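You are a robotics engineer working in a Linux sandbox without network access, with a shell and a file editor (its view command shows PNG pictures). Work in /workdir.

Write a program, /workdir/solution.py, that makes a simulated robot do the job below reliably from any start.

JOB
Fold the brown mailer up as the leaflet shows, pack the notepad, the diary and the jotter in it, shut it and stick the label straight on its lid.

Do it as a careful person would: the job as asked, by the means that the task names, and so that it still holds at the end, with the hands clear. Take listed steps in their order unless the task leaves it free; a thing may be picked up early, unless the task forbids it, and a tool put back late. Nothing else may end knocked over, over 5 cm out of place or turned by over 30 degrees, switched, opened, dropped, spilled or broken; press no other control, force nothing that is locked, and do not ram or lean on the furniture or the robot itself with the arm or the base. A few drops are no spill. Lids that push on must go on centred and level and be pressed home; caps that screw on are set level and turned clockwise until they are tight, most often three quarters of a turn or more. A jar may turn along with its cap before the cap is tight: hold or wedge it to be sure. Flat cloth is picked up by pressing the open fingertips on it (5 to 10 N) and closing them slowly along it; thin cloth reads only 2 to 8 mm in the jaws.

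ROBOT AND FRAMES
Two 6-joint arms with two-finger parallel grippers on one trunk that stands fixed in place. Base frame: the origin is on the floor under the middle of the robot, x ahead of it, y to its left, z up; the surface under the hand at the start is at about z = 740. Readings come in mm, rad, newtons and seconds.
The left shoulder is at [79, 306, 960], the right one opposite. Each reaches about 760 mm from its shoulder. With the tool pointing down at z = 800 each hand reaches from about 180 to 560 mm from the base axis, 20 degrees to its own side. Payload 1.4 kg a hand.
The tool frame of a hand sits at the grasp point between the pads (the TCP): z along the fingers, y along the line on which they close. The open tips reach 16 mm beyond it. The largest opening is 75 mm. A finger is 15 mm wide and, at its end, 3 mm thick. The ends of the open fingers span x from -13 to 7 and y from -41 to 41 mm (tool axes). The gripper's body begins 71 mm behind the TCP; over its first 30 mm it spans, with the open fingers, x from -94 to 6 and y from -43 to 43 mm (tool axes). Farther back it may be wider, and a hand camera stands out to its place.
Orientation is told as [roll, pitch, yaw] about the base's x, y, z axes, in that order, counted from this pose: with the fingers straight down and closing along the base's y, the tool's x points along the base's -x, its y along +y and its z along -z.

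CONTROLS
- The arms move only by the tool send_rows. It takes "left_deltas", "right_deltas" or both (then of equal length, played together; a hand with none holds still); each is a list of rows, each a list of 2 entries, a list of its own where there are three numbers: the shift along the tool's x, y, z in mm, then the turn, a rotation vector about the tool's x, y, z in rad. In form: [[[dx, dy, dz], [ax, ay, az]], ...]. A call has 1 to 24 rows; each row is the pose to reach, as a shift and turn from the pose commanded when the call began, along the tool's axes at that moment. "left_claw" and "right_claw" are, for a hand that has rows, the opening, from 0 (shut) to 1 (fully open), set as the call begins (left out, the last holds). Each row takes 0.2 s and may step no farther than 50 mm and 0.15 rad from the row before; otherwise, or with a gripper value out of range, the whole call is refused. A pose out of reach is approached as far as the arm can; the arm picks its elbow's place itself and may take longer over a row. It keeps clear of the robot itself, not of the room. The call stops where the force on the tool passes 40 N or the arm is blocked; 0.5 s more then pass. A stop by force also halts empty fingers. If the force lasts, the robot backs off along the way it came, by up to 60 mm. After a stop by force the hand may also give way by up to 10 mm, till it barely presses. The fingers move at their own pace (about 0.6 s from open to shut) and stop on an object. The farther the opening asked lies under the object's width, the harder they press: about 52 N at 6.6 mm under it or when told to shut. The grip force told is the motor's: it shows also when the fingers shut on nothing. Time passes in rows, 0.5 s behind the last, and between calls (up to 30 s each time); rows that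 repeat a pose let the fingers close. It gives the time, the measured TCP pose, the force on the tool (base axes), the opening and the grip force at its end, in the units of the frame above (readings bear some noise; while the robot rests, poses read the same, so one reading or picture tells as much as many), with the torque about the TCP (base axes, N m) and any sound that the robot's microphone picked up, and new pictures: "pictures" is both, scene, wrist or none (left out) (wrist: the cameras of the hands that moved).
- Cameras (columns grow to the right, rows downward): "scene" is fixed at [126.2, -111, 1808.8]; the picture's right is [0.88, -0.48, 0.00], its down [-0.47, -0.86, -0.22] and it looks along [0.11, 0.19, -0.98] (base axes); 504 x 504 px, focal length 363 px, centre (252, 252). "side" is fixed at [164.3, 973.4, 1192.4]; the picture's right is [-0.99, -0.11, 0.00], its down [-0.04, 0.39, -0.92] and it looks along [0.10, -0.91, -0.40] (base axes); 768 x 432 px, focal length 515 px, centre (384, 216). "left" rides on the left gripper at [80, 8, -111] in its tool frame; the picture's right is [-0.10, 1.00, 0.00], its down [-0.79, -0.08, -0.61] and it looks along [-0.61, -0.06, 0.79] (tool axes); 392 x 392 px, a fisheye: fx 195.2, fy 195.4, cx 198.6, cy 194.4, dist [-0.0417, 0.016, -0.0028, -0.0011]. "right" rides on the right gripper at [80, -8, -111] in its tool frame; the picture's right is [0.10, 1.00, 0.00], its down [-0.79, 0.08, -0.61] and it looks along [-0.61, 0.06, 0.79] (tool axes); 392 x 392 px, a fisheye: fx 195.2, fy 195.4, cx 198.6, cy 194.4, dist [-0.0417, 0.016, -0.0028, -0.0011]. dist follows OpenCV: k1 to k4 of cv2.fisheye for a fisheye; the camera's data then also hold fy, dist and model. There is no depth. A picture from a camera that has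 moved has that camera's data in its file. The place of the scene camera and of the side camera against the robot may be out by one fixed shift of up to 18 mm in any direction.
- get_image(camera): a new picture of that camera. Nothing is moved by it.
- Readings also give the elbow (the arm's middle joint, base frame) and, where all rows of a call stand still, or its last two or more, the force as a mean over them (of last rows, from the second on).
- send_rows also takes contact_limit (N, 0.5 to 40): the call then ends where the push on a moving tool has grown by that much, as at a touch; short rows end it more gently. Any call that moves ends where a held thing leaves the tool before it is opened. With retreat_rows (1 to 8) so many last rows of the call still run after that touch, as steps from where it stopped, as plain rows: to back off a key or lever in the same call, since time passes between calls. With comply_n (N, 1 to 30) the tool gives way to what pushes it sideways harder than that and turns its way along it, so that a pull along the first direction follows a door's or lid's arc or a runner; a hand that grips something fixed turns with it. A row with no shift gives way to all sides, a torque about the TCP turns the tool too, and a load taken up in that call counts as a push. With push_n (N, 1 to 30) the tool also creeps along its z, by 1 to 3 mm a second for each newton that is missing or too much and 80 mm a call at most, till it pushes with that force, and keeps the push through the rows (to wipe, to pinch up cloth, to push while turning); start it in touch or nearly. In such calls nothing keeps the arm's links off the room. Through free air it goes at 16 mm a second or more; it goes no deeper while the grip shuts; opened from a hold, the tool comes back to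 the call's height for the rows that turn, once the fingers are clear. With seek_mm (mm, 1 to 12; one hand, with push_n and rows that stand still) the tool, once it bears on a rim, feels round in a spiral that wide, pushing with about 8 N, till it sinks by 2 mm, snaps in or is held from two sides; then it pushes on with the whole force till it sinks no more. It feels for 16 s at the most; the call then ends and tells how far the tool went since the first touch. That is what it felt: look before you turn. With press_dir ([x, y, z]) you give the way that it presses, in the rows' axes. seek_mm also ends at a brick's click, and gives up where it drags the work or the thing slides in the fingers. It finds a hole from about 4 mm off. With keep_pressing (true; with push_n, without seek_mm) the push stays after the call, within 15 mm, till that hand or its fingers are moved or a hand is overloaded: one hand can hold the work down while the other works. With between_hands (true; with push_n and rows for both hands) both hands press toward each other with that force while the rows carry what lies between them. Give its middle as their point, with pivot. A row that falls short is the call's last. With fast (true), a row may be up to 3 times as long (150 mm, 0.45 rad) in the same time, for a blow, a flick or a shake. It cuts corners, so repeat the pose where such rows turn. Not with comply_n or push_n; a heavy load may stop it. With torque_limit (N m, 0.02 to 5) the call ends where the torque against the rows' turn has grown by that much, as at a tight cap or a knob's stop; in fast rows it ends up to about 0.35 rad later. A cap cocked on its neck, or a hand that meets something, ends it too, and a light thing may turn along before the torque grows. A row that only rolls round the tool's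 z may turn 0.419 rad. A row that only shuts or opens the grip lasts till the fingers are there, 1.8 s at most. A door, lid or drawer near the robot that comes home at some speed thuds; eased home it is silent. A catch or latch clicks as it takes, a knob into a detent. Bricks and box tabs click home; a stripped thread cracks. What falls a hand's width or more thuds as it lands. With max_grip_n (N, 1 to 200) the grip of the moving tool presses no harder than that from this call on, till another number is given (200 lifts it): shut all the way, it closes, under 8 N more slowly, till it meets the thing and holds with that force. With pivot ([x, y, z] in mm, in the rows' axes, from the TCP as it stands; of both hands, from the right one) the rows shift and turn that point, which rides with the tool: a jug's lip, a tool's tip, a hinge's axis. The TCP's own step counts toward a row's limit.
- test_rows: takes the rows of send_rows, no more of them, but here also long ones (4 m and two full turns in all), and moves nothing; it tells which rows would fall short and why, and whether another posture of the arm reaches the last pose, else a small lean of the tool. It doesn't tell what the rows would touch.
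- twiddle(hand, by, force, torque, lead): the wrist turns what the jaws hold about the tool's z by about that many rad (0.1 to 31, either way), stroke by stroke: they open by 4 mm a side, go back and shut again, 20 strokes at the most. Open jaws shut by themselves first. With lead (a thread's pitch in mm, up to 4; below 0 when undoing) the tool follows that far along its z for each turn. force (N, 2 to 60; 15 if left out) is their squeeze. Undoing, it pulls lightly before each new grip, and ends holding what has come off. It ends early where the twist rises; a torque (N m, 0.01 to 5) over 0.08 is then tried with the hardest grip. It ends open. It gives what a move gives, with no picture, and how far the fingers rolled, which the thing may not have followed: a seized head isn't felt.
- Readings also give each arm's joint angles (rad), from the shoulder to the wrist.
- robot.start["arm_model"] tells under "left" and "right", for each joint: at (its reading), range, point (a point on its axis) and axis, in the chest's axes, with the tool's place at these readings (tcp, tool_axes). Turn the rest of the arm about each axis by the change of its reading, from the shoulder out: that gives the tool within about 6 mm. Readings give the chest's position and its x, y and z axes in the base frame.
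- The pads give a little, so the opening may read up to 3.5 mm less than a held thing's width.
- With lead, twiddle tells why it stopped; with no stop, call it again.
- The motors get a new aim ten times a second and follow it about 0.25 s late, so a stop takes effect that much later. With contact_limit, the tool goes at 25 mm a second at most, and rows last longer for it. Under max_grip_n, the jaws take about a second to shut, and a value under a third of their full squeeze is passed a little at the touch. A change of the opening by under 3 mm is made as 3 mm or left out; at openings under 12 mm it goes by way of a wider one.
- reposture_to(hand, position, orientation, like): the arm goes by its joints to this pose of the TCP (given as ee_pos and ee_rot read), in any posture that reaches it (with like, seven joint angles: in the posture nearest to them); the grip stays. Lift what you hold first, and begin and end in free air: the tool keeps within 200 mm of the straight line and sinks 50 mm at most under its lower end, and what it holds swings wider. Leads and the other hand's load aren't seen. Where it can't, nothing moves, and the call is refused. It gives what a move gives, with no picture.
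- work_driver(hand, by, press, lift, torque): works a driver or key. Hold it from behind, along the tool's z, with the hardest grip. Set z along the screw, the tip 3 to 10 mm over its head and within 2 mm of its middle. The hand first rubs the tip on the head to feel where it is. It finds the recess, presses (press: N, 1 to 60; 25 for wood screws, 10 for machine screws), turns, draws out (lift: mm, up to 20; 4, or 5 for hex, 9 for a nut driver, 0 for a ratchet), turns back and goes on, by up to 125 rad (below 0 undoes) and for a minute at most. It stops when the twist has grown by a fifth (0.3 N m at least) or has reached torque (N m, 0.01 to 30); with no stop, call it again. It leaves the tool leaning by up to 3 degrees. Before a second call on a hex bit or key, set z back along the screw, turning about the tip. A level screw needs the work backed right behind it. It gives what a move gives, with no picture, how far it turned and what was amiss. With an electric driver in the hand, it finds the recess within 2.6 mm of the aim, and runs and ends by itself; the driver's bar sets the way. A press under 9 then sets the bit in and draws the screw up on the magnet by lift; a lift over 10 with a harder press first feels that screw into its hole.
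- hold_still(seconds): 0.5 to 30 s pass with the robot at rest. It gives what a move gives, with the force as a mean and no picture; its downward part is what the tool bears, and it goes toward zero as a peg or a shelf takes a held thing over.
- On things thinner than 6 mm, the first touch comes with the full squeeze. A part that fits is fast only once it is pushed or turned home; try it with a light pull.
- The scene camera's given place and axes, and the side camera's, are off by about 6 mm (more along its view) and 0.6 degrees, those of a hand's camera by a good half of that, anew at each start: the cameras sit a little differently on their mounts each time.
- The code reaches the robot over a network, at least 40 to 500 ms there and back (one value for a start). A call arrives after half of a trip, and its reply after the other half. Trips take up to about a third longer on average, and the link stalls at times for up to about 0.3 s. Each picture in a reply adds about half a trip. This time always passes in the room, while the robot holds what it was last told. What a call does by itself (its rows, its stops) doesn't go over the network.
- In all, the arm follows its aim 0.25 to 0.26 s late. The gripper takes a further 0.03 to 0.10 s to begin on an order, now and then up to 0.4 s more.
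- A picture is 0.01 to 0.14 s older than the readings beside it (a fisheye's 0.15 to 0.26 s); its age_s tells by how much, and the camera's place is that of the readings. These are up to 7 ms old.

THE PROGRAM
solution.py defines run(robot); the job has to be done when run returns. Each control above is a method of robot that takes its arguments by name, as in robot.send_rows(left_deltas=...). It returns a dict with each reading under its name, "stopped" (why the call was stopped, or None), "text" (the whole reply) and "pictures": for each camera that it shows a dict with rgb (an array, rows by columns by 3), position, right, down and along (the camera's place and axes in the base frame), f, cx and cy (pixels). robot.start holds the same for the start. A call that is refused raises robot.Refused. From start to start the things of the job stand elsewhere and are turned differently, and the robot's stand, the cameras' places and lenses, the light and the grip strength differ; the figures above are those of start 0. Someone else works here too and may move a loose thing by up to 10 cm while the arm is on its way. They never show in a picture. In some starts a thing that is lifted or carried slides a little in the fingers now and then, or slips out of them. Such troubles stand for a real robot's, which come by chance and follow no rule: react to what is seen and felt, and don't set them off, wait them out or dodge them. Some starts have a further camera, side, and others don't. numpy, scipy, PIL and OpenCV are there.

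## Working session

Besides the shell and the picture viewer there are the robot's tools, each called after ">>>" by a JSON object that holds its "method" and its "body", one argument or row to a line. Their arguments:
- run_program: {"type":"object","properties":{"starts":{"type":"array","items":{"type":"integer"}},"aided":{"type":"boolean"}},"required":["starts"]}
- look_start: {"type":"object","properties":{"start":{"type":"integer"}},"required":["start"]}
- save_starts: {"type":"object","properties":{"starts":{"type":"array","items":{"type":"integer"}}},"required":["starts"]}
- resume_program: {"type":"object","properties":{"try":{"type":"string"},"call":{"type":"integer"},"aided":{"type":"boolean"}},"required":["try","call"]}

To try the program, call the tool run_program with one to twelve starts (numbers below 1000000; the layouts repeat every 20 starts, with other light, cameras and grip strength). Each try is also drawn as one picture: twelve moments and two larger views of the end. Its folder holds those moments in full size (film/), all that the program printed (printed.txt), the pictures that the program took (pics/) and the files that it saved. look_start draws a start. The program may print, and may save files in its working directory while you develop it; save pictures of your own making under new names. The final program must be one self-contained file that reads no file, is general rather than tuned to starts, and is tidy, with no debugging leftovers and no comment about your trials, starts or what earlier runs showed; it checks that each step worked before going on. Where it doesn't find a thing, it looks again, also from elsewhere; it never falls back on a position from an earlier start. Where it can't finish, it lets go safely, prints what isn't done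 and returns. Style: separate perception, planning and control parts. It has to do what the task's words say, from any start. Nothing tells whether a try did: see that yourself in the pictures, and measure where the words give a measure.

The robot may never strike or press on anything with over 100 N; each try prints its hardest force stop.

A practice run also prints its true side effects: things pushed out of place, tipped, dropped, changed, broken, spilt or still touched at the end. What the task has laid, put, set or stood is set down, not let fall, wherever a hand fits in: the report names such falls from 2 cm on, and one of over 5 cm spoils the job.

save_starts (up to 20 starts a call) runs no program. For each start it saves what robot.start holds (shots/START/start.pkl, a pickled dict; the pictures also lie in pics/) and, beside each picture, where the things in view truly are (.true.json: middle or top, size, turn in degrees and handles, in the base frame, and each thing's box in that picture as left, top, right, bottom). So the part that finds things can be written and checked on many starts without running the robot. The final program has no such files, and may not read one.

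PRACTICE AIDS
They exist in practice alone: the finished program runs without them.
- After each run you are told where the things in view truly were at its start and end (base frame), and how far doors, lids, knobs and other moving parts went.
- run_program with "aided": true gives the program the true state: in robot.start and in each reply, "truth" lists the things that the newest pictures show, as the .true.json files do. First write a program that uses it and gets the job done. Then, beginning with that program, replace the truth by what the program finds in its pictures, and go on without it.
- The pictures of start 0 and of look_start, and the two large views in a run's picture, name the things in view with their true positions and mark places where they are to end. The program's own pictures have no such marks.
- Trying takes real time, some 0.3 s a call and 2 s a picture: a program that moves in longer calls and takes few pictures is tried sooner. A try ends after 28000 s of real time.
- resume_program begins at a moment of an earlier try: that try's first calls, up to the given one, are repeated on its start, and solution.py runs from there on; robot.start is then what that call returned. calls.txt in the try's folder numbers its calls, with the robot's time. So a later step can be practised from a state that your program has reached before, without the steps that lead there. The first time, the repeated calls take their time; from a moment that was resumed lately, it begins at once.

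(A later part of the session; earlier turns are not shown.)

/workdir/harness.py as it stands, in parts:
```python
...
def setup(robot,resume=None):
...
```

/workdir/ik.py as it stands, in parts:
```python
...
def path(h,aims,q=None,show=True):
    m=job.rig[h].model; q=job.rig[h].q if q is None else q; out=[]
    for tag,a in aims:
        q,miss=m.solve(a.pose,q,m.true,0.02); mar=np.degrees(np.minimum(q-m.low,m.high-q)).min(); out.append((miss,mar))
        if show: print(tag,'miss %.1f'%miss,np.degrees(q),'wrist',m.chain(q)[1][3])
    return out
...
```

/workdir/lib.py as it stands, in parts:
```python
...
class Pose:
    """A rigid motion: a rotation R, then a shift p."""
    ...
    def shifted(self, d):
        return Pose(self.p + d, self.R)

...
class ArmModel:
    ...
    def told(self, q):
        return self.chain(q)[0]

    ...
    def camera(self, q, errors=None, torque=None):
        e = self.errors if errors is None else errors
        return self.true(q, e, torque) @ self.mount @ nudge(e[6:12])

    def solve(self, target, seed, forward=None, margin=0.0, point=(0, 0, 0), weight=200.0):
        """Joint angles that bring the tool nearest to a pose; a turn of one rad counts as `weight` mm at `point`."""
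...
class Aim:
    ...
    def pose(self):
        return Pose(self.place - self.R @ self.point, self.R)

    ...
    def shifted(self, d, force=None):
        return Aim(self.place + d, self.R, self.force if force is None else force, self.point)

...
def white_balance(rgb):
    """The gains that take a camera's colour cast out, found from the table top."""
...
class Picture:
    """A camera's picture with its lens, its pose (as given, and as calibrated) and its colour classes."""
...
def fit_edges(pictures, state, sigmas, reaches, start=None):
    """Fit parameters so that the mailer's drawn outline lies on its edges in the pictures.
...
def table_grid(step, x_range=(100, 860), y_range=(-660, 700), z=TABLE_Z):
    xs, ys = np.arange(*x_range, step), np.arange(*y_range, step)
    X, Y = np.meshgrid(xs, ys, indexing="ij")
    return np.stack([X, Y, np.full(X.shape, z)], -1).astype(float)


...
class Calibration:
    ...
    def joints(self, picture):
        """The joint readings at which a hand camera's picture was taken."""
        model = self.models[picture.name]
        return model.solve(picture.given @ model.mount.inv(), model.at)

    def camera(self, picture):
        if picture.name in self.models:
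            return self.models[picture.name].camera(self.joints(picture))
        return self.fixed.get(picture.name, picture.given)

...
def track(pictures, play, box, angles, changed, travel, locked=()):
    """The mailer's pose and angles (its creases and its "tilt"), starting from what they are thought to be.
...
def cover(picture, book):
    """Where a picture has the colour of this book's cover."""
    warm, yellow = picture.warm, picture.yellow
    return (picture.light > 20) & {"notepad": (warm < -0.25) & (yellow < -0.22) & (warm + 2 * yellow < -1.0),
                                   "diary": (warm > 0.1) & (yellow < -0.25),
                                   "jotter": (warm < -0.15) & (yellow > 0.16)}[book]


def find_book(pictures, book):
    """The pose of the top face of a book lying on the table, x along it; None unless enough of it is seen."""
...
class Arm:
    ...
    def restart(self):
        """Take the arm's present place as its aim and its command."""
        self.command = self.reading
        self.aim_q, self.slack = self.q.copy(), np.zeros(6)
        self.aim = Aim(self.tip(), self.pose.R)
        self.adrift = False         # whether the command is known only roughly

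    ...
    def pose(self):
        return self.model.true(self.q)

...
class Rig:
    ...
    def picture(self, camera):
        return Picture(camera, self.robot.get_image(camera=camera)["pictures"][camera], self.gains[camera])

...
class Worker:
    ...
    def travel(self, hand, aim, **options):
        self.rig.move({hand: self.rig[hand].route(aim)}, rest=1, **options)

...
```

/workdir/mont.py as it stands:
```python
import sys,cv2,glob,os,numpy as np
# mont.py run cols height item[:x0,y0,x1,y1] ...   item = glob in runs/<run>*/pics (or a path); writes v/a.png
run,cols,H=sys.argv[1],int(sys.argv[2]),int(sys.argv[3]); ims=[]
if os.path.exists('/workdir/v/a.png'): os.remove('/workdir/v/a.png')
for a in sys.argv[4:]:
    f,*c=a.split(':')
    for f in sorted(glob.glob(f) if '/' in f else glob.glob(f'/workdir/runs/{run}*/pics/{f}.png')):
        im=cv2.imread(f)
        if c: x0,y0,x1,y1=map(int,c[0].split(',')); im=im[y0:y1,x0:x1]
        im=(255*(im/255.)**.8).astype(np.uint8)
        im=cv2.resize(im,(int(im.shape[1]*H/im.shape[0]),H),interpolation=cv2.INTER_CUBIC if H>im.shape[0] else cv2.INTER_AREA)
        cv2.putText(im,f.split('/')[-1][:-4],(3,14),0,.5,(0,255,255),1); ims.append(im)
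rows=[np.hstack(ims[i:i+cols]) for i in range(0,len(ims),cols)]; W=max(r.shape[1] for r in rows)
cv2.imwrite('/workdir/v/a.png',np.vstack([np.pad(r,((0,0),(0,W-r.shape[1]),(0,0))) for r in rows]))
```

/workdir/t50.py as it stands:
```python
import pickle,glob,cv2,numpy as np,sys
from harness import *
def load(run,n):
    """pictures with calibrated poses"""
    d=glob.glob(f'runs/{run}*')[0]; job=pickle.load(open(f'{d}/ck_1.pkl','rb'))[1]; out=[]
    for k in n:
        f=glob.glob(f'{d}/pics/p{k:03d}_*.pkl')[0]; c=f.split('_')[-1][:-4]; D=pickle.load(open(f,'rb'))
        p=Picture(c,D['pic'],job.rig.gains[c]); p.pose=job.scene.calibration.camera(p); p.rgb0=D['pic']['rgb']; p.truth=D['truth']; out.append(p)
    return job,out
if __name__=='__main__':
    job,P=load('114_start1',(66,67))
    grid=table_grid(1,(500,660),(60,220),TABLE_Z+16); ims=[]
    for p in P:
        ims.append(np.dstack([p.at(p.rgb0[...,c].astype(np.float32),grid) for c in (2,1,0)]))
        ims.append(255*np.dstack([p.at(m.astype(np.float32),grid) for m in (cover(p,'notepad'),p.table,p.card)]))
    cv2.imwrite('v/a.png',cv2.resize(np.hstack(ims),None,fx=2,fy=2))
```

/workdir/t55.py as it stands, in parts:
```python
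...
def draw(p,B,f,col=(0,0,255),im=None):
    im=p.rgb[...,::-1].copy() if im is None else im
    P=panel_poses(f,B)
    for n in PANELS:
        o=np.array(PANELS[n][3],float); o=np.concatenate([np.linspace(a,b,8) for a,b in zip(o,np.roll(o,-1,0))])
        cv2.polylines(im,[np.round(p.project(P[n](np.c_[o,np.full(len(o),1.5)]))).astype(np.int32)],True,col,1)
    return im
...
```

View /workdir/v/a.png

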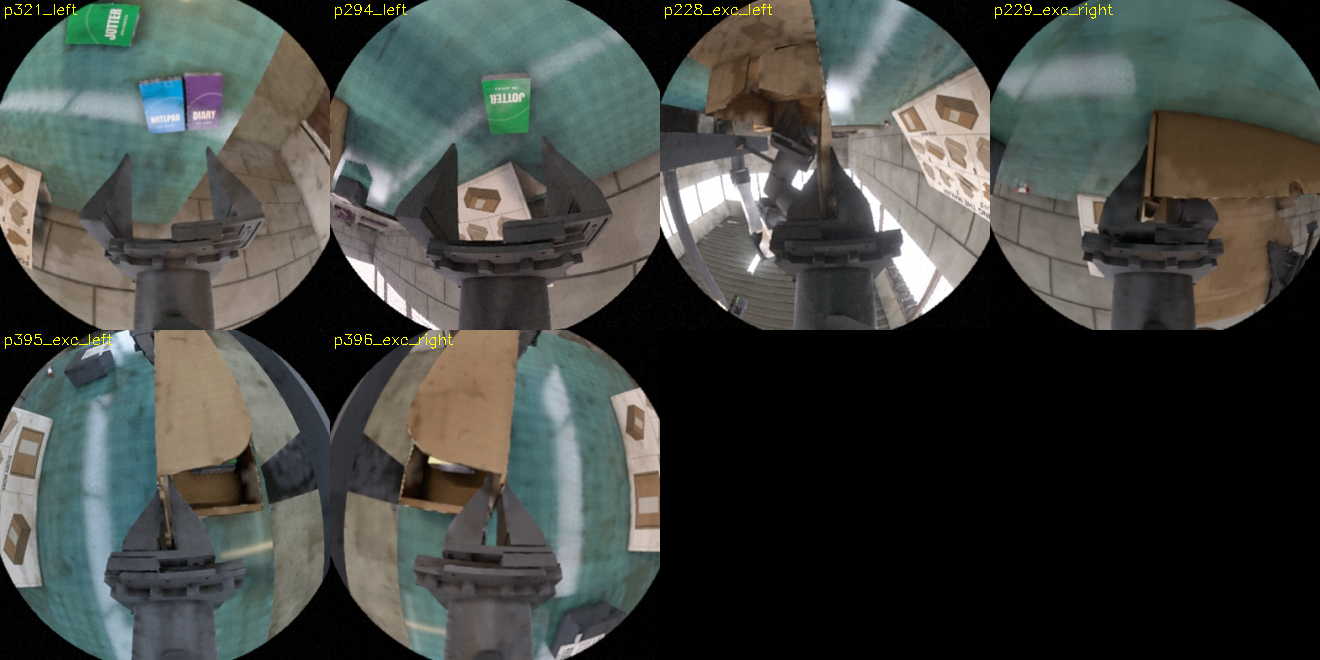

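```bash
cd /workdir && cat > t58.py <<'EOF'
from t50 import *
job,P=load('129_start29',(294,296,297,301))
print([(p.name,find_book([p],'jotter') and find_book([p],'jotter').p) for p in P], find_book(P[1:3],'jotter').p)
grid=table_grid(1,(520,700),(200,380),TABLE_Z+16); ims=[]
for p in P[:3]:
    ims.append(np.dstack([p.at(p.rgb0[...,c].astype(np.float32),grid) for c in (2,1,0)]))
    ims.append(255*np.dstack([p.at(m.astype(np.float32),grid) for m in (cover(p,'jotter'),p.table,p.card)]))
d='runs/129_start30/pics/'; D=[pickle.load(open(d+f,'rb')) for f in ('p002_scene.pkl','p030_scene.pkl','p060_scene.pkl')]
g=white_balance(D[0]['pic']['rgb']); row=[]
import t55
for x in D[1:]:
    p=Picture('scene',x['pic'],g); print(x['box'].p,x['box'].yaw); row.append(t55.draw(p,x['box'],{})[140:410,100:370])
row.append((np.dstack([0*p.card,p.table,p.card]).astype(np.uint8)*255)[140:410,100:370]); row.append(row[-1]*0)
cv2.imwrite('v/a.png',np.vstack([np.hstack(ims),np.hstack(row)]))
now,_,share=track([p],[.5],x['box'],dict.fromkeys([*CREASES,'tilt'],0.),(),24); print(now.p,now.yaw,share)
EOF
python3 t58.py
```

```text
[('left', None), ('left', array([574.44945691, 294.55931118, 756.        ])), ('scene', None), ('left', array([589.81600715, 291.79902742, 756.        ]))] [580.21279537 286.91407457 756.        ]
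[244.53907746 -39.37478236 740.        ] 7.320808146336099
[244.15878881 -40.02122613 740.        ] 7.4156218460804695
[253.69128739 -32.75035304 740.        ] 9.009224661868753 0.27710843373493976[ WARN:0@3.573] global loadsave.cpp:1063 imwrite_ Unsupported depth image for selected encoder is fallbacked to CV_8U.
```

View /workdir/v/a.png

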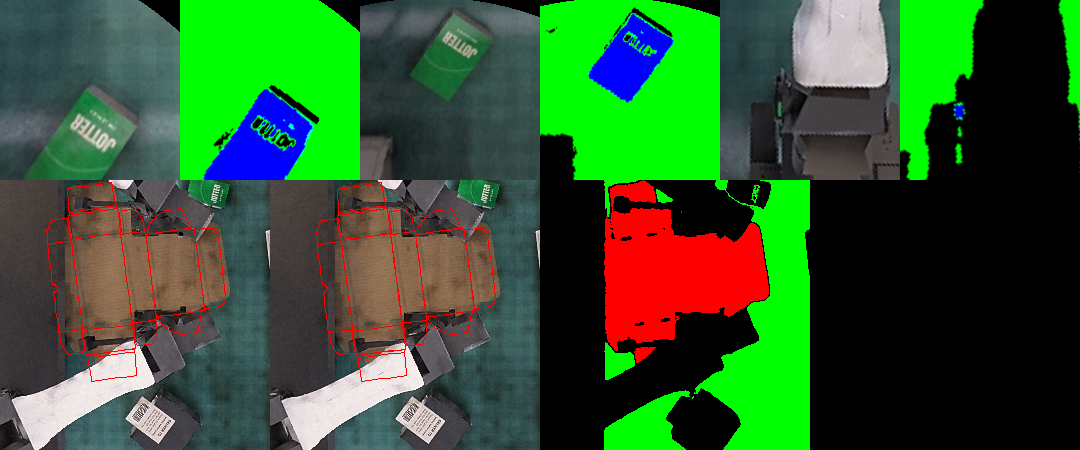

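```bash
cd /workdir && cat > t58.py <<'EOF'
from t50 import *
job,P=load('129_start29',(291,294,296,301))
C=job.scene.calibration; m=job.rig['left'].model
for p in P:
    q=C.joints(p); print(np.round(q,2),(m.told(q)@m.mount).gap(p.given),p.given.p.round(), m.low.round(2),m.high.round(2))
d='runs/129_start30/pics/'; D=[pickle.load(open(d+f,'rb')) for f in ('p002_scene.pkl','p032_scene.pkl','p060_scene.pkl')]
g=white_balance(D[0]['pic']['rgb']); B=D[2]['box']
for x in D:
    p=Picture('scene',x['pic'],g); cam=p.given
    def state(x): return [Pose(cam.p + x[:3], rot(np.radians(x[3:])) @ cam.R)], B, {}
    x,cov,ma,dr=fit_edges([p], state, [15] * 3 + [4] * 3, [24, 16, 10, 6, 3, 2, 2]); print(x.round(1),np.sqrt(np.diag(cov)).round(1),ma,dr)
print([k for k in pickle.load(open('runs/129_start29/pics/p294_left.pkl','rb'))['pic'] ])
EOF
python3 t58.py; sed -n '288,302p' runs/129_start29/calls.txt
```

```text
[ 0.04  0.58  1.5   0.34  1.6  -0.02] (np.float64(0.00011441874983326911), np.float64(4.7051018169097366e-07)) [458. 297. 934.] [-2.58 -1.54  0.03 -1.54  0.03 -2.06] [3.02 2.06 3.05 1.54 3.11 2.06]
[ 0.01  1.2   0.38  1.19  1.39 -0.6 ] (np.float64(0.0011025605737236591), np.float64(4.078138816890392e-06)) [533. 363. 948.] [-2.58 -1.54  0.03 -1.54  0.03 -2.06] [3.02 2.06 3.05 1.54 3.11 2.06]
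[ 0.04  0.59  1.48  0.36  1.6  -0.02] (np.float64(0.00010597792795454448), np.float64(4.353522971194726e-07)) [461. 297. 937.] [-2.58 -1.54  0.03 -1.54  0.03 -2.06] [3.02 2.06 3.05 1.54 3.11 2.06]
[ 0.05  0.57  1.49  0.4   1.6  -0.02] (np.float64(6.376005625786943e-05), np.float64(2.620243638414749e-07)) [453. 293. 942.] [-2.58 -1.54  0.03 -1.54  0.03 -2.06] [3.02 2.06 3.05 1.54 3.11 2.06]
[-6.3 -7.8  0.2 -0.2  0.2 -1.6] [9.  8.2 1.2 0.4 0.5 0.1] 240 333
[-6.  -8.5  0.2 -0.1  0.2 -1.7] [9.  8.1 1.2 0.4 0.5 0.1] 242 332
[-2.8  1.9  1.5 -0.7  0.4 -1.5] [12.5  9.7  1.9  0.5  0.7  0.1] 91 332
['position', 'right', 'down', 'along', 'f', 'cx', 'cy', 'fy', 'dist', 'model', 'age_s', 'rgb']
288 470.7 s get_image
289 472.6 s send_rows
290 476.8 s send_rows
291 477.0 s get_image
292 477.3 s get_image
293 480.6 s send_rows
294 480.8 s get_image
295 484.0 s send_rows
296 484.1 s get_image
297 484.4 s get_image
298 487.6 s send_rows
299 487.7 s get_image
300 490.8 s send_rows
301 491.0 s get_image
302 491.3 s get_image
```

```bash
cd /workdir && cat > t58.py <<'EOF'
from t50 import *
np.set_printoptions(precision=2,suppress=True)
for n,ck in ((291,292),(294,294),(296,297),(301,302)):
    job,P=load('129_start29',(n,)); p=P[0]; D=pickle.load(open(f'runs/129_start29/pics/p{n}_left.pkl','rb'))
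    a=pickle.load(open(f'runs/129_start29/ck/{ck}.pkl','rb'))[1].rig['left']
    print(n,D['pic']['age_s'],(a.reading@a.model.mount).gap(p.given),a.reading.gap(a.command),a.q,a.aim_q)
    print('   ',job.scene.calibration.joints(p), p.pose.gap(p.given))
print(a.model.errors)
EOF
python3 t58.py; python3 mont.py 129_start29 4 300 'p29[146]_left' 'p301_left'
```

```text
291 0.205 (np.float64(0.9455484490304049), np.float64(0.0028926243077534376)) (np.float64(4.818789618699261), np.float64(0.012570076200676142)) [ 0.04  0.58  1.5   0.35  1.6  -0.02] [ 0.04  0.58  1.49  0.36  1.59 -0.02]
    [ 0.04  0.58  1.5   0.34  1.6  -0.02] (np.float64(4.754684167569655), np.float64(0.057761445829548015))
294 0.21 (np.float64(0.5609244158602201), np.float64(0.004769372308642708)) (np.float64(12.676833561140667), np.float64(0.03229960023086157)) [ 0.01  1.21  0.35  1.21  1.39 -0.6 ] [ 0.01  1.25  0.28  1.25  1.4  -0.6 ]
    [ 0.01  1.2   0.38  1.19  1.39 -0.6 ] (np.float64(6.592180364940085), np.float64(0.06595553437958794))
296 0.235 (np.float64(1.604922279771746), np.float64(0.0026965724714438305)) (np.float64(3.8970185538211957), np.float64(0.007482895410869653)) [ 0.03  0.59  1.47  0.37  1.6  -0.02] [ 0.03  0.58  1.49  0.36  1.59 -0.02]
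    [ 0.04  0.59  1.48  0.36  1.6  -0.02] (np.float64(4.833376896366365), np.float64(0.0578499006356242))
301 0.216 (np.float64(2.627052990607542), np.float64(0.009569538326691477)) (np.float64(5.9852839971103755), np.float64(0.018113233639016953)) [ 0.05  0.57  1.49  0.4   1.6  -0.02] [ 0.05  0.57  1.49  0.4   1.59 -0.02]
    [ 0.05  0.57  1.49  0.4   1.6  -0.02] (np.float64(4.7152751053082635), np.float64(0.05762635199224317))
[-0.94  0.15  0.54  1.66 -1.06  0.93 -0.18  2.44  8.32 -0.21 -0.19 -0.21
  1.85  0.2  -2.38 -0.31 -1.11  0.1   0.06  0.05  0.37  0.18  0.58]
```

View /workdir/v/a.png

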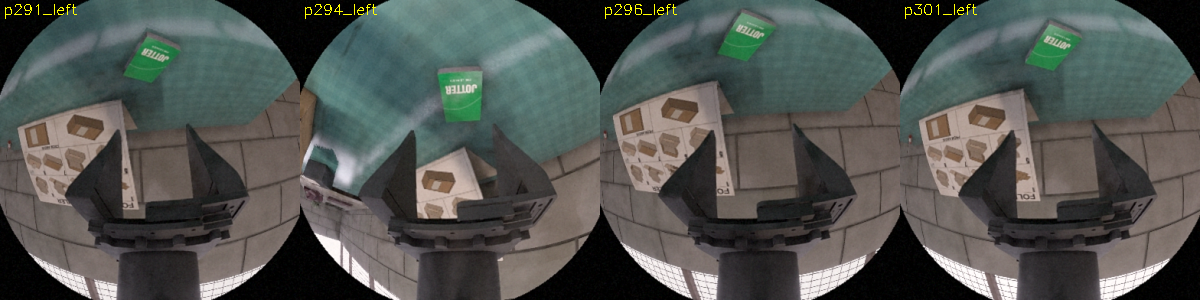

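```bash
cd /workdir && cat > solution.py <<'EOF'
import sys; sys.path.insert(0,'/workdir'); from harness import *
@guard
def run(robot):
    job=setup(robot); rig=job.rig; w=job(Packer); np.set_printoptions(precision=2)
    far=pickle.load(open('/workdir/runs/129_start29/ck/294.pkl','rb'))[1].rig['left']; near=pickle.load(open('/workdir/runs/129_start29/ck/297.pkl','rb'))[1].rig['left']
    rig[L].model.errors=far.model.errors; rig[L].restart()
    for aim in (near.aim,far.aim,near.aim,far.aim,near.aim):
        t0=rig.robot.last['time_s'] if hasattr(rig.robot,'last') else 0
        w.travel(L,aim); print('moved',round(rig.robot.last['time_s']-t0,2),rig[L].q)
        for i in range(4):
            p=rig.picture(L); r=rig.robot.last; m=cv2.morphologyEx(cover(p,'jotter').astype(np.uint8),cv2.MORPH_OPEN,np.ones((5,5)))
            print('  ',r['time_s'],r['pictures'][L]['age_s'],np.argwhere(m).mean(0),p.given.p,r.get('left_joint angles'))
EOF
```

```text
(no output)
```

>>> {"method": "run_program", "body": {
  "starts": [29],
  "aided": true
}}

```text
start 29: the program ran to its end; ended at 1 s after 4 calls; force stops 0; side effects: none; picture: runs/130_start29/film.png
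truly, at the start (base frame, mm): brown mailer middle [421.0, -20.0, 741.0], turned -69.0 degrees; notepad middle [482.0, 272.0, 748.0], turned -30.0 degrees; brown mailer inside top [425.0, -19.0, 743.0], turned -69.0 degrees; diary middle [471.0, 402.0, 748.0], turned 72.0 degrees; jotter middle [633.0, 285.0, 748.0], turned 145.0 degrees; label middle [440.0, -356.0, 815.0], turned -63.0 degrees; brown mailer front wall middle [339.0, -52.0, 741.0], turned to 0.0 degrees (shut 90.0, open 0.0); brown mailer right front ear middle [388.0, -174.0, 741.0], turned to -0.0 degrees (shut 90.0, open 0.0); brown mailer left front ear middle [292.0, 70.0, 741.0], turned to -0.0 degrees (shut 90.0, open 0.0); brown mailer left inner wall middle [347.0, 167.0, 741.0], turned to 0.0 degrees (shut 90.0, open 0.0); brown mailer right outer wall middle [471.0, -148.0, 741.0], turned to -0.0 degrees (shut 90.0, open 0.0); brown mailer left wall top middle [359.0, 138.0, 741.0], turned to 0.0 degrees (shut 90.0, open 0.0); brown mailer right wall top middle [483.0, -178.0, 741.0], turned to 0.0 degrees (shut 90.0, open 0.0); brown mailer left outer wall middle [371.0, 108.0, 741.0], turned to -0.0 degrees (shut 90.0, open 0.0); brown mailer back wall middle [503.0, 12.0, 741.0], turned to -0.0 degrees (shut 90.0, open 0.0); brown mailer right inner wall middle [495.0, -208.0, 741.0], turned to 0.0 degrees (shut 90.0, open 0.0)
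truly, at the end (base frame, mm): brown mailer middle [421.0, -20.0, 741.0], turned -69.0 degrees; notepad middle [482.0, 272.0, 748.0], turned -30.0 degrees; brown mailer inside top [425.0, -19.0, 743.0], turned -69.0 degrees; diary middle [471.0, 402.0, 748.0], turned 72.0 degrees; jotter middle [633.0, 285.0, 748.0], turned 145.0 degrees; label middle [440.0, -356.0, 815.0], turned -63.0 degrees; brown mailer front wall middle [339.0, -52.0, 741.0], turned to 0.0 degrees (shut 90.0, open 0.0); brown mailer right front ear middle [388.0, -174.0, 741.0], turned to -0.0 degrees (shut 90.0, open 0.0); brown mailer left front ear middle [292.0, 70.0, 741.0], turned to -0.0 degrees (shut 90.0, open 0.0); brown mailer left inner wall middle [347.0, 167.0, 741.0], turned to 0.0 degrees (shut 90.0, open 0.0); brown mailer right outer wall middle [471.0, -148.0, 741.0], turned to -0.0 degrees (shut 90.0, open 0.0); brown mailer left wall top middle [359.0, 138.0, 741.0], turned to 0.0 degrees (shut 90.0, open 0.0); brown mailer right wall top middle [483.0, -178.0, 741.0], turned to 0.0 degrees (shut 90.0, open 0.0); brown mailer left outer wall middle [371.0, 108.0, 741.0], turned to -0.0 degrees (shut 90.0, open 0.0); brown mailer back wall middle [503.0, 12.0, 741.0], turned to -0.0 degrees (shut 90.0, open 0.0); brown mailer right inner wall middle [495.0, -208.0, 741.0], turned to 0.0 degrees (shut 90.0, open 0.0)
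truly, parts that move: brown mailer front wall turns from 90 (shut) to 0 (open) degrees: 0 at the start, 0 to 0 on the way, 0 at the end; brown mailer right front ear turns from 90 (shut) to 0 (open) degrees: -0 at the start, -0 to -0 on the way, -0 at the end; brown mailer left front ear turns from 90 (shut) to 0 (open) degrees: -0 at the start, -0 to -0 on the way, -0 at the end; brown mailer left inner wall turns from 90 (shut) to 0 (open) degrees: 0 at the start, 0 to 0 on the way, 0 at the end; brown mailer right outer wall turns from 90 (shut) to 0 (open) degrees: -0 at the start, -0 to -0 on the way, -0 at the end; brown mailer left wall top turns from 90 (shut) to 0 (open) degrees: 0 at the start, 0 to 0 on the way, 0 at the end; brown mailer right wall top turns from 90 (shut) to 0 (open) degrees: 0 at the start, 0 to 0 on the way, 0 at the end; brown mailer left outer wall turns from 90 (shut) to 0 (open) degrees: -0 at the start, -0 to -0 on the way, -0 at the end
```

```bash
cd /workdir && ./lg 130 | tail -22
```

```text
#### 130_start29
EXC TypeError 'function' object is not subscriptable []
 [0] at exc l [30252 24372 97715] e[0 0 0] F[04 05 -01] w75 | r [322 -7833 94066] e[0 0 0] F[-03 -03 0 ] w75
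'NoneType' object has no attribute 'p'
END
```

```bash
cd /workdir && sed -i "s/t0=rig.robot.last\['time_s'\] if hasattr(rig.robot,'last') else 0/t0=rig.robot.__dict__.get('last',robot.start)['time_s']/" solution.py
```

```text
(no output)
```

>>> {"method": "run_program", "body": {
  "starts": [29],
  "aided": true
}}

```text
start 29: the program ran to its end; ended at 4 s after 6 calls; force stops 0; side effects: none; picture: runs/131_start29/film.png
truly, at the start (base frame, mm): brown mailer middle [421.0, -20.0, 741.0], turned -69.0 degrees; notepad middle [482.0, 272.0, 748.0], turned -30.0 degrees; brown mailer inside top [425.0, -19.0, 743.0], turned -69.0 degrees; diary middle [471.0, 402.0, 748.0], turned 72.0 degrees; jotter middle [633.0, 285.0, 748.0], turned 145.0 degrees; label middle [440.0, -356.0, 815.0], turned -63.0 degrees; brown mailer front wall middle [339.0, -52.0, 741.0], turned to 0.0 degrees (shut 90.0, open 0.0); brown mailer right front ear middle [388.0, -174.0, 741.0], turned to -0.0 degrees (shut 90.0, open 0.0); brown mailer left front ear middle [292.0, 70.0, 741.0], turned to -0.0 degrees (shut 90.0, open 0.0); brown mailer left inner wall middle [347.0, 167.0, 741.0], turned to 0.0 degrees (shut 90.0, open 0.0); brown mailer right outer wall middle [471.0, -148.0, 741.0], turned to -0.0 degrees (shut 90.0, open 0.0); brown mailer left wall top middle [359.0, 138.0, 741.0], turned to 0.0 degrees (shut 90.0, open 0.0); brown mailer right wall top middle [483.0, -178.0, 741.0], turned to 0.0 degrees (shut 90.0, open 0.0); brown mailer left outer wall middle [371.0, 108.0, 741.0], turned to -0.0 degrees (shut 90.0, open 0.0); brown mailer back wall middle [503.0, 12.0, 741.0], turned to -0.0 degrees (shut 90.0, open 0.0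); brown mailer right inner wall middle [495.0, -208.0, 741.0], turned to 0.0 degrees (shut 90.0, open 0.0)
truly, at the end (base frame, mm): brown mailer middle [421.0, -20.0, 741.0], turned -69.0 degrees; notepad middle [482.0, 272.0, 748.0], turned -30.0 degrees; brown mailer inside top [425.0, -19.0, 743.0], turned -69.0 degrees; diary middle [471.0, 402.0, 748.0], turned 72.0 degrees; jotter middle [633.0, 285.0, 748.0], turned 145.0 degrees; label middle [440.0, -356.0, 815.0], turned -63.0 degrees; brown mailer left lid wing middle [541.0, 154.0, 741.0], turned to 0.0 degrees (shut 90.0, open 0.0); brown mailer front wall middle [339.0, -52.0, 741.0], turned to 0.0 degrees (shut 90.0, open 0.0); brown mailer right front ear middle [388.0, -174.0, 741.0], turned to -0.0 degrees (shut 90.0, open 0.0); brown mailer left back ear middle [454.0, 133.0, 741.0], turned to 0.0 degrees (shut 90.0, open 0.0); brown mailer left front ear middle [292.0, 70.0, 741.0], turned to -0.0 degrees (shut 90.0, open 0.0); brown mailer right outer wall middle [471.0, -148.0, 741.0], turned to -0.0 degrees (shut 90.0, open 0.0); brown mailer tuck flap middle [660.0, 74.0, 741.0], turned to -0.0 degrees (shut 90.0, open 0.0); brown mailer right wall top middle [483.0, -178.0, 741.0], turned to 0.0 degrees (shut 90.0, open 0.0); brown mailer lid middle [583.0, 44.0, 741.0], turned to -0.0 degrees (shut 90.0, open 0.0); brown mailer left outer wall middle [371.0, 108.0, 741.0], turned to -0.0 degrees (shut 90.0, open 0.0)
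truly, parts that move: brown mailer front wall turns from 90 (shut) to 0 (open) degrees: 0 at the start, 0 to 0 on the way, 0 at the end; brown mailer right front ear turns from 90 (shut) to 0 (open) degrees: -0 at the start, -0 to -0 on the way, -0 at the end; brown mailer left front ear turns from 90 (shut) to 0 (open) degrees: -0 at the start, -0 to -0 on the way, -0 at the end; brown mailer left inner wall turns from 90 (shut) to 0 (open) degrees: 0 at the start, 0 to 0 on the way, 0 at the end; brown mailer right outer wall turns from 90 (shut) to 0 (open) degrees: -0 at the start, -0 to -0 on the way, -0 at the end; brown mailer left wall top turns from 90 (shut) to 0 (open) degrees: 0 at the start, 0 to 0 on the way, 0 at the end; brown mailer right wall top turns from 90 (shut) to 0 (open) degrees: 0 at the start, 0 to 0 on the way, 0 at the end; brown mailer left outer wall turns from 90 (shut) to 0 (open) degrees: -0 at the start, -0 to -0 on the way, -0 at the end
```

```bash
cd /workdir && ./lg 131 | tail -22
```

```text
#### 131_start29
moved 2.6 [ 0.03 0.58 1.51 0.35 1.6 -0.02]
EXC KeyError 'time_s' []
 [2] at exc l [58651 29249 8759 ] e[-344 -01 -51 ] F[-63 -03 -08] w75 | r [3221 -7843 94056] e[01 -01 -01] F[-08 05 03] w75
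'NoneType' object has no attribute 'p'
END
```

```bash
cd /workdir && cat > solution.py <<'EOF'
import sys; sys.path.insert(0,'/workdir'); from harness import *
@guard
def run(robot):
    job=setup(robot); rig=job.rig; w=job(Packer); np.set_printoptions(precision=2)
    far=pickle.load(open('/workdir/runs/129_start29/ck/294.pkl','rb'))[1].rig['left']; near=pickle.load(open('/workdir/runs/129_start29/ck/297.pkl','rb'))[1].rig['left']
    rig[L].model.errors=far.model.errors; rig[L].restart()
    for aim in (near.aim,far.aim,near.aim,far.aim,near.aim):
        w.travel(L,aim); print('moved',rig.robot.last['time_s'],rig[L].q)
        for i in range(4):
            p=rig.picture(L); r=rig.robot.last; m=cv2.morphologyEx(cover(p,'jotter').astype(np.uint8),cv2.MORPH_OPEN,np.ones((5,5)))
            print('  ',r['pictures'][L]['age_s'],np.argwhere(m).mean(0),p.given.p)
    print(list(r),r['text'])
EOF
```

```text
(no output)
```

>>> {"method": "run_program", "body": {
  "starts": [29],
  "aided": true
}}

```text
start 29: the program ran to its end; ended at 19 s after 25 calls; force stops 0; side effects: none; picture: runs/132_start29/film.png
truly, at the start (base frame, mm): brown mailer middle [421.0, -20.0, 741.0], turned -69.0 degrees; notepad middle [482.0, 272.0, 748.0], turned -30.0 degrees; brown mailer inside top [425.0, -19.0, 743.0], turned -69.0 degrees; diary middle [471.0, 402.0, 748.0], turned 72.0 degrees; jotter middle [633.0, 285.0, 748.0], turned 145.0 degrees; label middle [440.0, -356.0, 815.0], turned -63.0 degrees; brown mailer front wall middle [339.0, -52.0, 741.0], turned to 0.0 degrees (shut 90.0, open 0.0); brown mailer right front ear middle [388.0, -174.0, 741.0], turned to -0.0 degrees (shut 90.0, open 0.0); brown mailer left front ear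 middle [292.0, 70.0, 741.0], turned to -0.0 degrees (shut 90.0, open 0.0); brown mailer left inner wall middle [347.0, 167.0, 741.0], turned to 0.0 degrees (shut 90.0, open 0.0); brown mailer right outer wall middle [471.0, -148.0, 741.0], turned to -0.0 degrees (shut 90.0, open 0.0); brown mailer left wall top middle [359.0, 138.0, 741.0], turned to 0.0 degrees (shut 90.0, open 0.0); brown mailer right wall top middle [483.0, -178.0, 741.0], turned to 0.0 degrees (shut 90.0, open 0.0); brown mailer left outer wall middle [371.0, 108.0, 741.0], turned to -0.0 degrees (shut 90.0, open 0.0); brown mailer back wall middle [503.0, 12.0, 741.0], turned to -0.0 degrees (shut 90.0, open 0.0); brown mailer right inner wall middle [495.0, -208.0, 741.0], turned to 0.0 degrees (shut 90.0, open 0.0)
truly, at the end (base frame, mm): brown mailer middle [421.0, -20.0, 741.0], turned -69.0 degrees; notepad middle [482.0, 272.0, 748.0], turned -30.0 degrees; brown mailer inside top [425.0, -19.0, 743.0], turned -69.0 degrees; diary middle [471.0, 402.0, 748.0], turned 72.0 degrees; jotter middle [633.0, 285.0, 748.0], turned 145.0 degrees; label middle [440.0, -356.0, 815.0], turned -63.0 degrees; brown mailer left lid wing middle [541.0, 154.0, 741.0], turned to 0.0 degrees (shut 90.0, open 0.0); brown mailer front wall middle [339.0, -52.0, 741.0], turned to 0.0 degrees (shut 90.0, open 0.0); brown mailer right front ear middle [388.0, -174.0, 741.0], turned to -0.0 degrees (shut 90.0, open 0.0); brown mailer left back ear middle [454.0, 133.0, 741.0], turned to 0.0 degrees (shut 90.0, open 0.0); brown mailer left front ear middle [292.0, 70.0, 741.0], turned to -0.0 degrees (shut 90.0, open 0.0); brown mailer right outer wall middle [471.0, -148.0, 741.0], turned to -0.0 degrees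 (shut 90.0, open 0.0); brown mailer tuck flap middle [660.0, 74.0, 741.0], turned to -0.0 degrees (shut 90.0, open 0.0); brown mailer right wall top middle [483.0, -178.0, 741.0], turned to 0.0 degrees (shut 90.0, open 0.0); brown mailer left outer wall middle [371.0, 108.0, 741.0], turned to -0.0 degrees (shut 90.0, open 0.0); brown mailer lid middle [583.0, 44.0, 741.0], turned to -0.0 degrees (shut 90.0, open 0.0)
truly, parts that move: brown mailer front wall turns from 90 (shut) to 0 (open) degrees: 0 at the start, 0 to 0 on the way, 0 at the end; brown mailer right front ear turns from 90 (shut) to 0 (open) degrees: -0 at the start, -0 to -0 on the way, -0 at the end; brown mailer left front ear turns from 90 (shut) to 0 (open) degrees: -0 at the start, -0 to -0 on the way, -0 at the end; brown mailer left inner wall turns from 90 (shut) to 0 (open) degrees: 0 at the start, 0 to 0 on the way, 0 at the end; brown mailer right outer wall turns from 90 (shut) to 0 (open) degrees: -0 at the start, -0 to -0 on the way, -0 at the end; brown mailer left wall top turns from 90 (shut) to 0 (open) degrees: 0 at the start, 0 to 0 on the way, 0 at the end; brown mailer right wall top turns from 90 (shut) to 0 (open) degrees: 0 at the start, 0 to 0 on the way, 0 at the end; brown mailer left outer wall turns from 90 (shut) to 0 (open) degrees: -0 at the start, -0 to -0 on the way, -0 at the end
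```

```bash
cd /workdir && ./lg 132 | tail -24 | cut -c1-200; sed -n '6,16p' runs/132*/calls.txt | tr '\n' ';'
```

```text
 0.231 [ 82.45 196.98] [457.1 296.8 932.5]
 0.215 [ 82.32 196.95] [457.1 296.8 932.5]
moved 6.3 [ 0.01 1.19 0.39 1.19 1.4 -0.6 ]
 0.232 [126.68 210.23] [531.8 362. 948.1]
 0.223 [134.9 214.68] [529.2 362.1 941.6]
 0.228 [138.87 217.28] [529. 362.1 942.7]
 0.226 [128.33 211.49] [529. 362.1 942.5]
moved 10.0 [ 0.03 0.59 1.47 0.37 1.6 -0.02]
 0.212 [ 45.18 189.39] [461.3 297.1 937.7]
 0.237 [ 56.28 190.85] [461.2 297.1 937.7]
 0.208 [ 68.93 192.68] [460.8 296.9 937.1]
 0.207 [ 80.4 193.99] [459.4 297. 935.7]
moved 13.8 [ 0.01 1.2 0.36 1.2 1.4 -0.6 ]
 0.226 [123.71 210.47] [532.7 360.9 950.1]
 0.231 [128.33 213.28] [530.9 360.8 942.8]
 0.235 [139.8 219.33] [529.3 360.8 942.3]
 0.217 [131.38 215.01] [529.3 360.8 942.2]
moved 17.4 [ 0.04 0.58 1.48 0.37 1.59 -0.02]
 0.217 [ 49.58 190.16] [460.4 297.4 939.9]
 0.209 [ 62.05 191.87] [460.3 297.4 939.8]
 0.21 [ 74.85 193.55] [458.3 297.4 937.8]
 0.235 [ 79.38 194.03] [458.3 297.3 937.8]
['stopped', 'text', 'taken', 'truth', 'pictures'] taken
END
6 6.3 s send_rows;7 6.5 s get_image;8 6.8 s get_image;9 7.0 s get_image;10 7.4 s get_image;11 10.0 s send_rows;12 10.2 s get_image;13 10.5 s get_image;14 10.8 s get_image;15 11.1 s get_image;16 13.8 s send_rows;
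```

```bash
cd /workdir && cat > solution.py <<'EOF'
import sys; sys.path.insert(0,'/workdir'); from harness import *
@guard
def run(robot):
    job=setup(robot); rig=job.rig; w=job(Packer); np.set_printoptions(precision=2)
    far=pickle.load(open('/workdir/runs/129_start29/ck/294.pkl','rb'))[1].rig['left']; near=pickle.load(open('/workdir/runs/129_start29/ck/297.pkl','rb'))[1].rig['left']
    a=rig[L]; a.model.errors=far.model.errors; a.restart()
    def rep(tag):
        o=[]
        for i in range(3):
            p=rig.picture(L); p.pose=a.model.camera(a.model.solve(p.given@a.model.mount.inv(),a.q)); ims=cover(p,'jotter')
            g=table_grid(2,(520,780),(200,380),756); m=cv2.morphologyEx((p.at(ims,g)>.5).astype(np.uint8),cv2.MORPH_CLOSE,np.ones((7,7)))>0
            o.append(f'{g[m].mean(0)[:2].round()} {m.sum()*4}')
        print(tag,a.q,np.round(a.aim_q[2],2),*o)
    for dx in (-100,-70,-50,-35,-20,-10,0):
        w.travel(L,far.aim.shifted((dx,0,0))); rep(dx)
        if dx in(-50,-20): w.travel(L,near.aim); rep('near')
    rig.robot.hold_still(seconds=3); rep('later')
EOF
```

```text
(no output)
```

>>> {"method": "run_program", "body": {
  "starts": [29],
  "aided": true
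}}

```text
start 29: the program ran to its end; ended at 33 s after 40 calls; force stops 0; side effects: none; picture: runs/133_start29/film.png
truly, at the start (base frame, mm): brown mailer middle [421.0, -20.0, 741.0], turned -69.0 degrees; notepad middle [482.0, 272.0, 748.0], turned -30.0 degrees; brown mailer inside top [425.0, -19.0, 743.0], turned -69.0 degrees; diary middle [471.0, 402.0, 748.0], turned 72.0 degrees; jotter middle [633.0, 285.0, 748.0], turned 145.0 degrees; label middle [440.0, -356.0, 815.0], turned -63.0 degrees; brown mailer front wall middle [339.0, -52.0, 741.0], turned to 0.0 degrees (shut 90.0, open 0.0); brown mailer right front ear middle [388.0, -174.0, 741.0], turned to -0.0 degrees (shut 90.0, open 0.0); brown mailer left front ear middle [292.0, 70.0, 741.0], turned to -0.0 degrees (shut 90.0, open 0.0); brown mailer left inner wall middle [347.0, 167.0, 741.0], turned to 0.0 degrees (shut 90.0, open 0.0); brown mailer right outer wall middle [471.0, -148.0, 741.0], turned to -0.0 degrees (shut 90.0, open 0.0); brown mailer left wall top middle [359.0, 138.0, 741.0], turned to 0.0 degrees (shut 90.0, open 0.0); brown mailer right wall top middle [483.0, -178.0, 741.0], turned to 0.0 degrees (shut 90.0, open 0.0); brown mailer left outer wall middle [371.0, 108.0, 741.0], turned to -0.0 degrees (shut 90.0, open 0.0); brown mailer back wall middle [503.0, 12.0, 741.0], turned to -0.0 degrees (shut 90.0, open 0.0); brown mailer right inner wall middle [495.0, -208.0, 741.0], turned to 0.0 degrees (shut 90.0, open 0.0)
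truly, at the end (base frame, mm): brown mailer middle [421.0, -20.0, 741.0], turned -69.0 degrees; notepad middle [482.0, 272.0, 748.0], turned -30.0 degrees; brown mailer inside top [425.0, -19.0, 743.0], turned -69.0 degrees; diary middle [471.0, 402.0, 748.0], turned 72.0 degrees; jotter middle [633.0, 285.0, 748.0], turned 145.0 degrees; label middle [440.0, -356.0, 815.0], turned -63.0 degrees; brown mailer left lid wing middle [541.0, 154.0, 741.0], turned to 0.0 degrees (shut 90.0, open 0.0); brown mailer front wall middle [339.0, -52.0, 741.0], turned to 0.0 degrees (shut 90.0, open 0.0); brown mailer right front ear middle [388.0, -174.0, 741.0], turned to -0.0 degrees (shut 90.0, open 0.0); brown mailer tuck flap middle [660.0, 74.0, 741.0], turned to -0.0 degrees (shut 90.0, open 0.0); brown mailer left back ear middle [454.0, 133.0, 741.0], turned to 0.0 degrees (shut 90.0, open 0.0); brown mailer left front ear middle [292.0, 70.0, 741.0], turned to -0.0 degrees (shut 90.0, open 0.0); brown mailer right outer wall middle [471.0, -148.0, 741.0], turned to -0.0 degrees (shut 90.0, open 0.0); brown mailer lid middle [583.0, 44.0, 741.0], turned to -0.0 degrees (shut 90.0, open 0.0); brown mailer right wall top middle [483.0, -178.0, 741.0], turned to 0.0 degrees (shut 90.0, open 0.0); brown mailer left outer wall middle [371.0, 108.0, 741.0], turned to -0.0 degrees (shut 90.0, open 0.0)
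truly, parts that move: brown mailer front wall turns from 90 (shut) to 0 (open) degrees: 0 at the start, 0 to 0 on the way, 0 at the end; brown mailer right front ear turns from 90 (shut) to 0 (open) degrees: -0 at the start, -0 to -0 on the way, -0 at the end; brown mailer left front ear turns from 90 (shut) to 0 (open) degrees: -0 at the start, -0 to -0 on the way, -0 at the end; brown mailer left inner wall turns from 90 (shut) to 0 (open) degrees: 0 at the start, 0 to 0 on the way, 0 at the end; brown mailer right outer wall turns from 90 (shut) to 0 (open) degrees: -0 at the start, -0 to -0 on the way, -0 at the end; brown mailer left wall top turns from 90 (shut) to 0 (open) degrees: 0 at the start, 0 to 0 on the way, 0 at the end; brown mailer right wall top turns from 90 (shut) to 0 (open) degrees: 0 at the start, 0 to 0 on the way, 0 at the end; brown mailer left outer wall turns from 90 (shut) to 0 (open) degrees: -0 at the start, -0 to -0 on the way, -0 at the end
```

```bash
cd /workdir && ./lg 133 | tail -24 | cut -c1-200
```

```text
#### 133_start29
-100 [ 0.01 0.64 1.44 0.74 1.4 -0.6 ] 1.43 [619. 291.] 5072 [619. 291.] 5076 [619. 291.] 5076
-70 [ 0.01 0.76 1.22 0.84 1.39 -0.61] 1.22 [622. 290.] 5456 [622. 291.] 5444 [622. 291.] 5416
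-50 [ 0.01 0.86 1.05 0.91 1.39 -0.61] 1.05 [622. 291.] 5420 [622. 291.] 5340 [622. 291.] 5392
near [ 0.04 0.59 1.48 0.37 1.6 -0.02] 1.49 [622. 288.] 5432 [622. 288.] 5444 [622. 288.] 5444
-35 [ 0.01 0.93 0.91 0.97 1.39 -0.61] 0.9 [623. 290.] 5348 [623. 291.] 5328 [623. 291.] 5348
-20 [ 0.01 1.03 0.73 1.05 1.39 -0.61] 0.71 [624. 291.] 5308 [623. 291.] 5284 [624. 291.] 5280
near [ 0.03 0.58 1.5 0.35 1.59 -0.02] 1.49 [622. 290.] 5428 [622. 289.] 5396 [622. 289.] 5376
-10 [ 0.01 1.13 0.53 1.15 1.39 -0.61] 0.51 [639. 287.] 5912 [633. 289.] 5672 [626. 291.] 5292
0 [ 0.01 1.2 0.38 1.21 1.39 -0.6 ] 0.28 [634. 290.] 5464 [632. 291.] 5400 [632. 290.] 5432
later [ 0.01 1.2 0.38 1.21 1.39 -0.6 ] 0.28 [632. 290.] 5436 [632. 290.] 5404 [632. 290.] 5436
END
```

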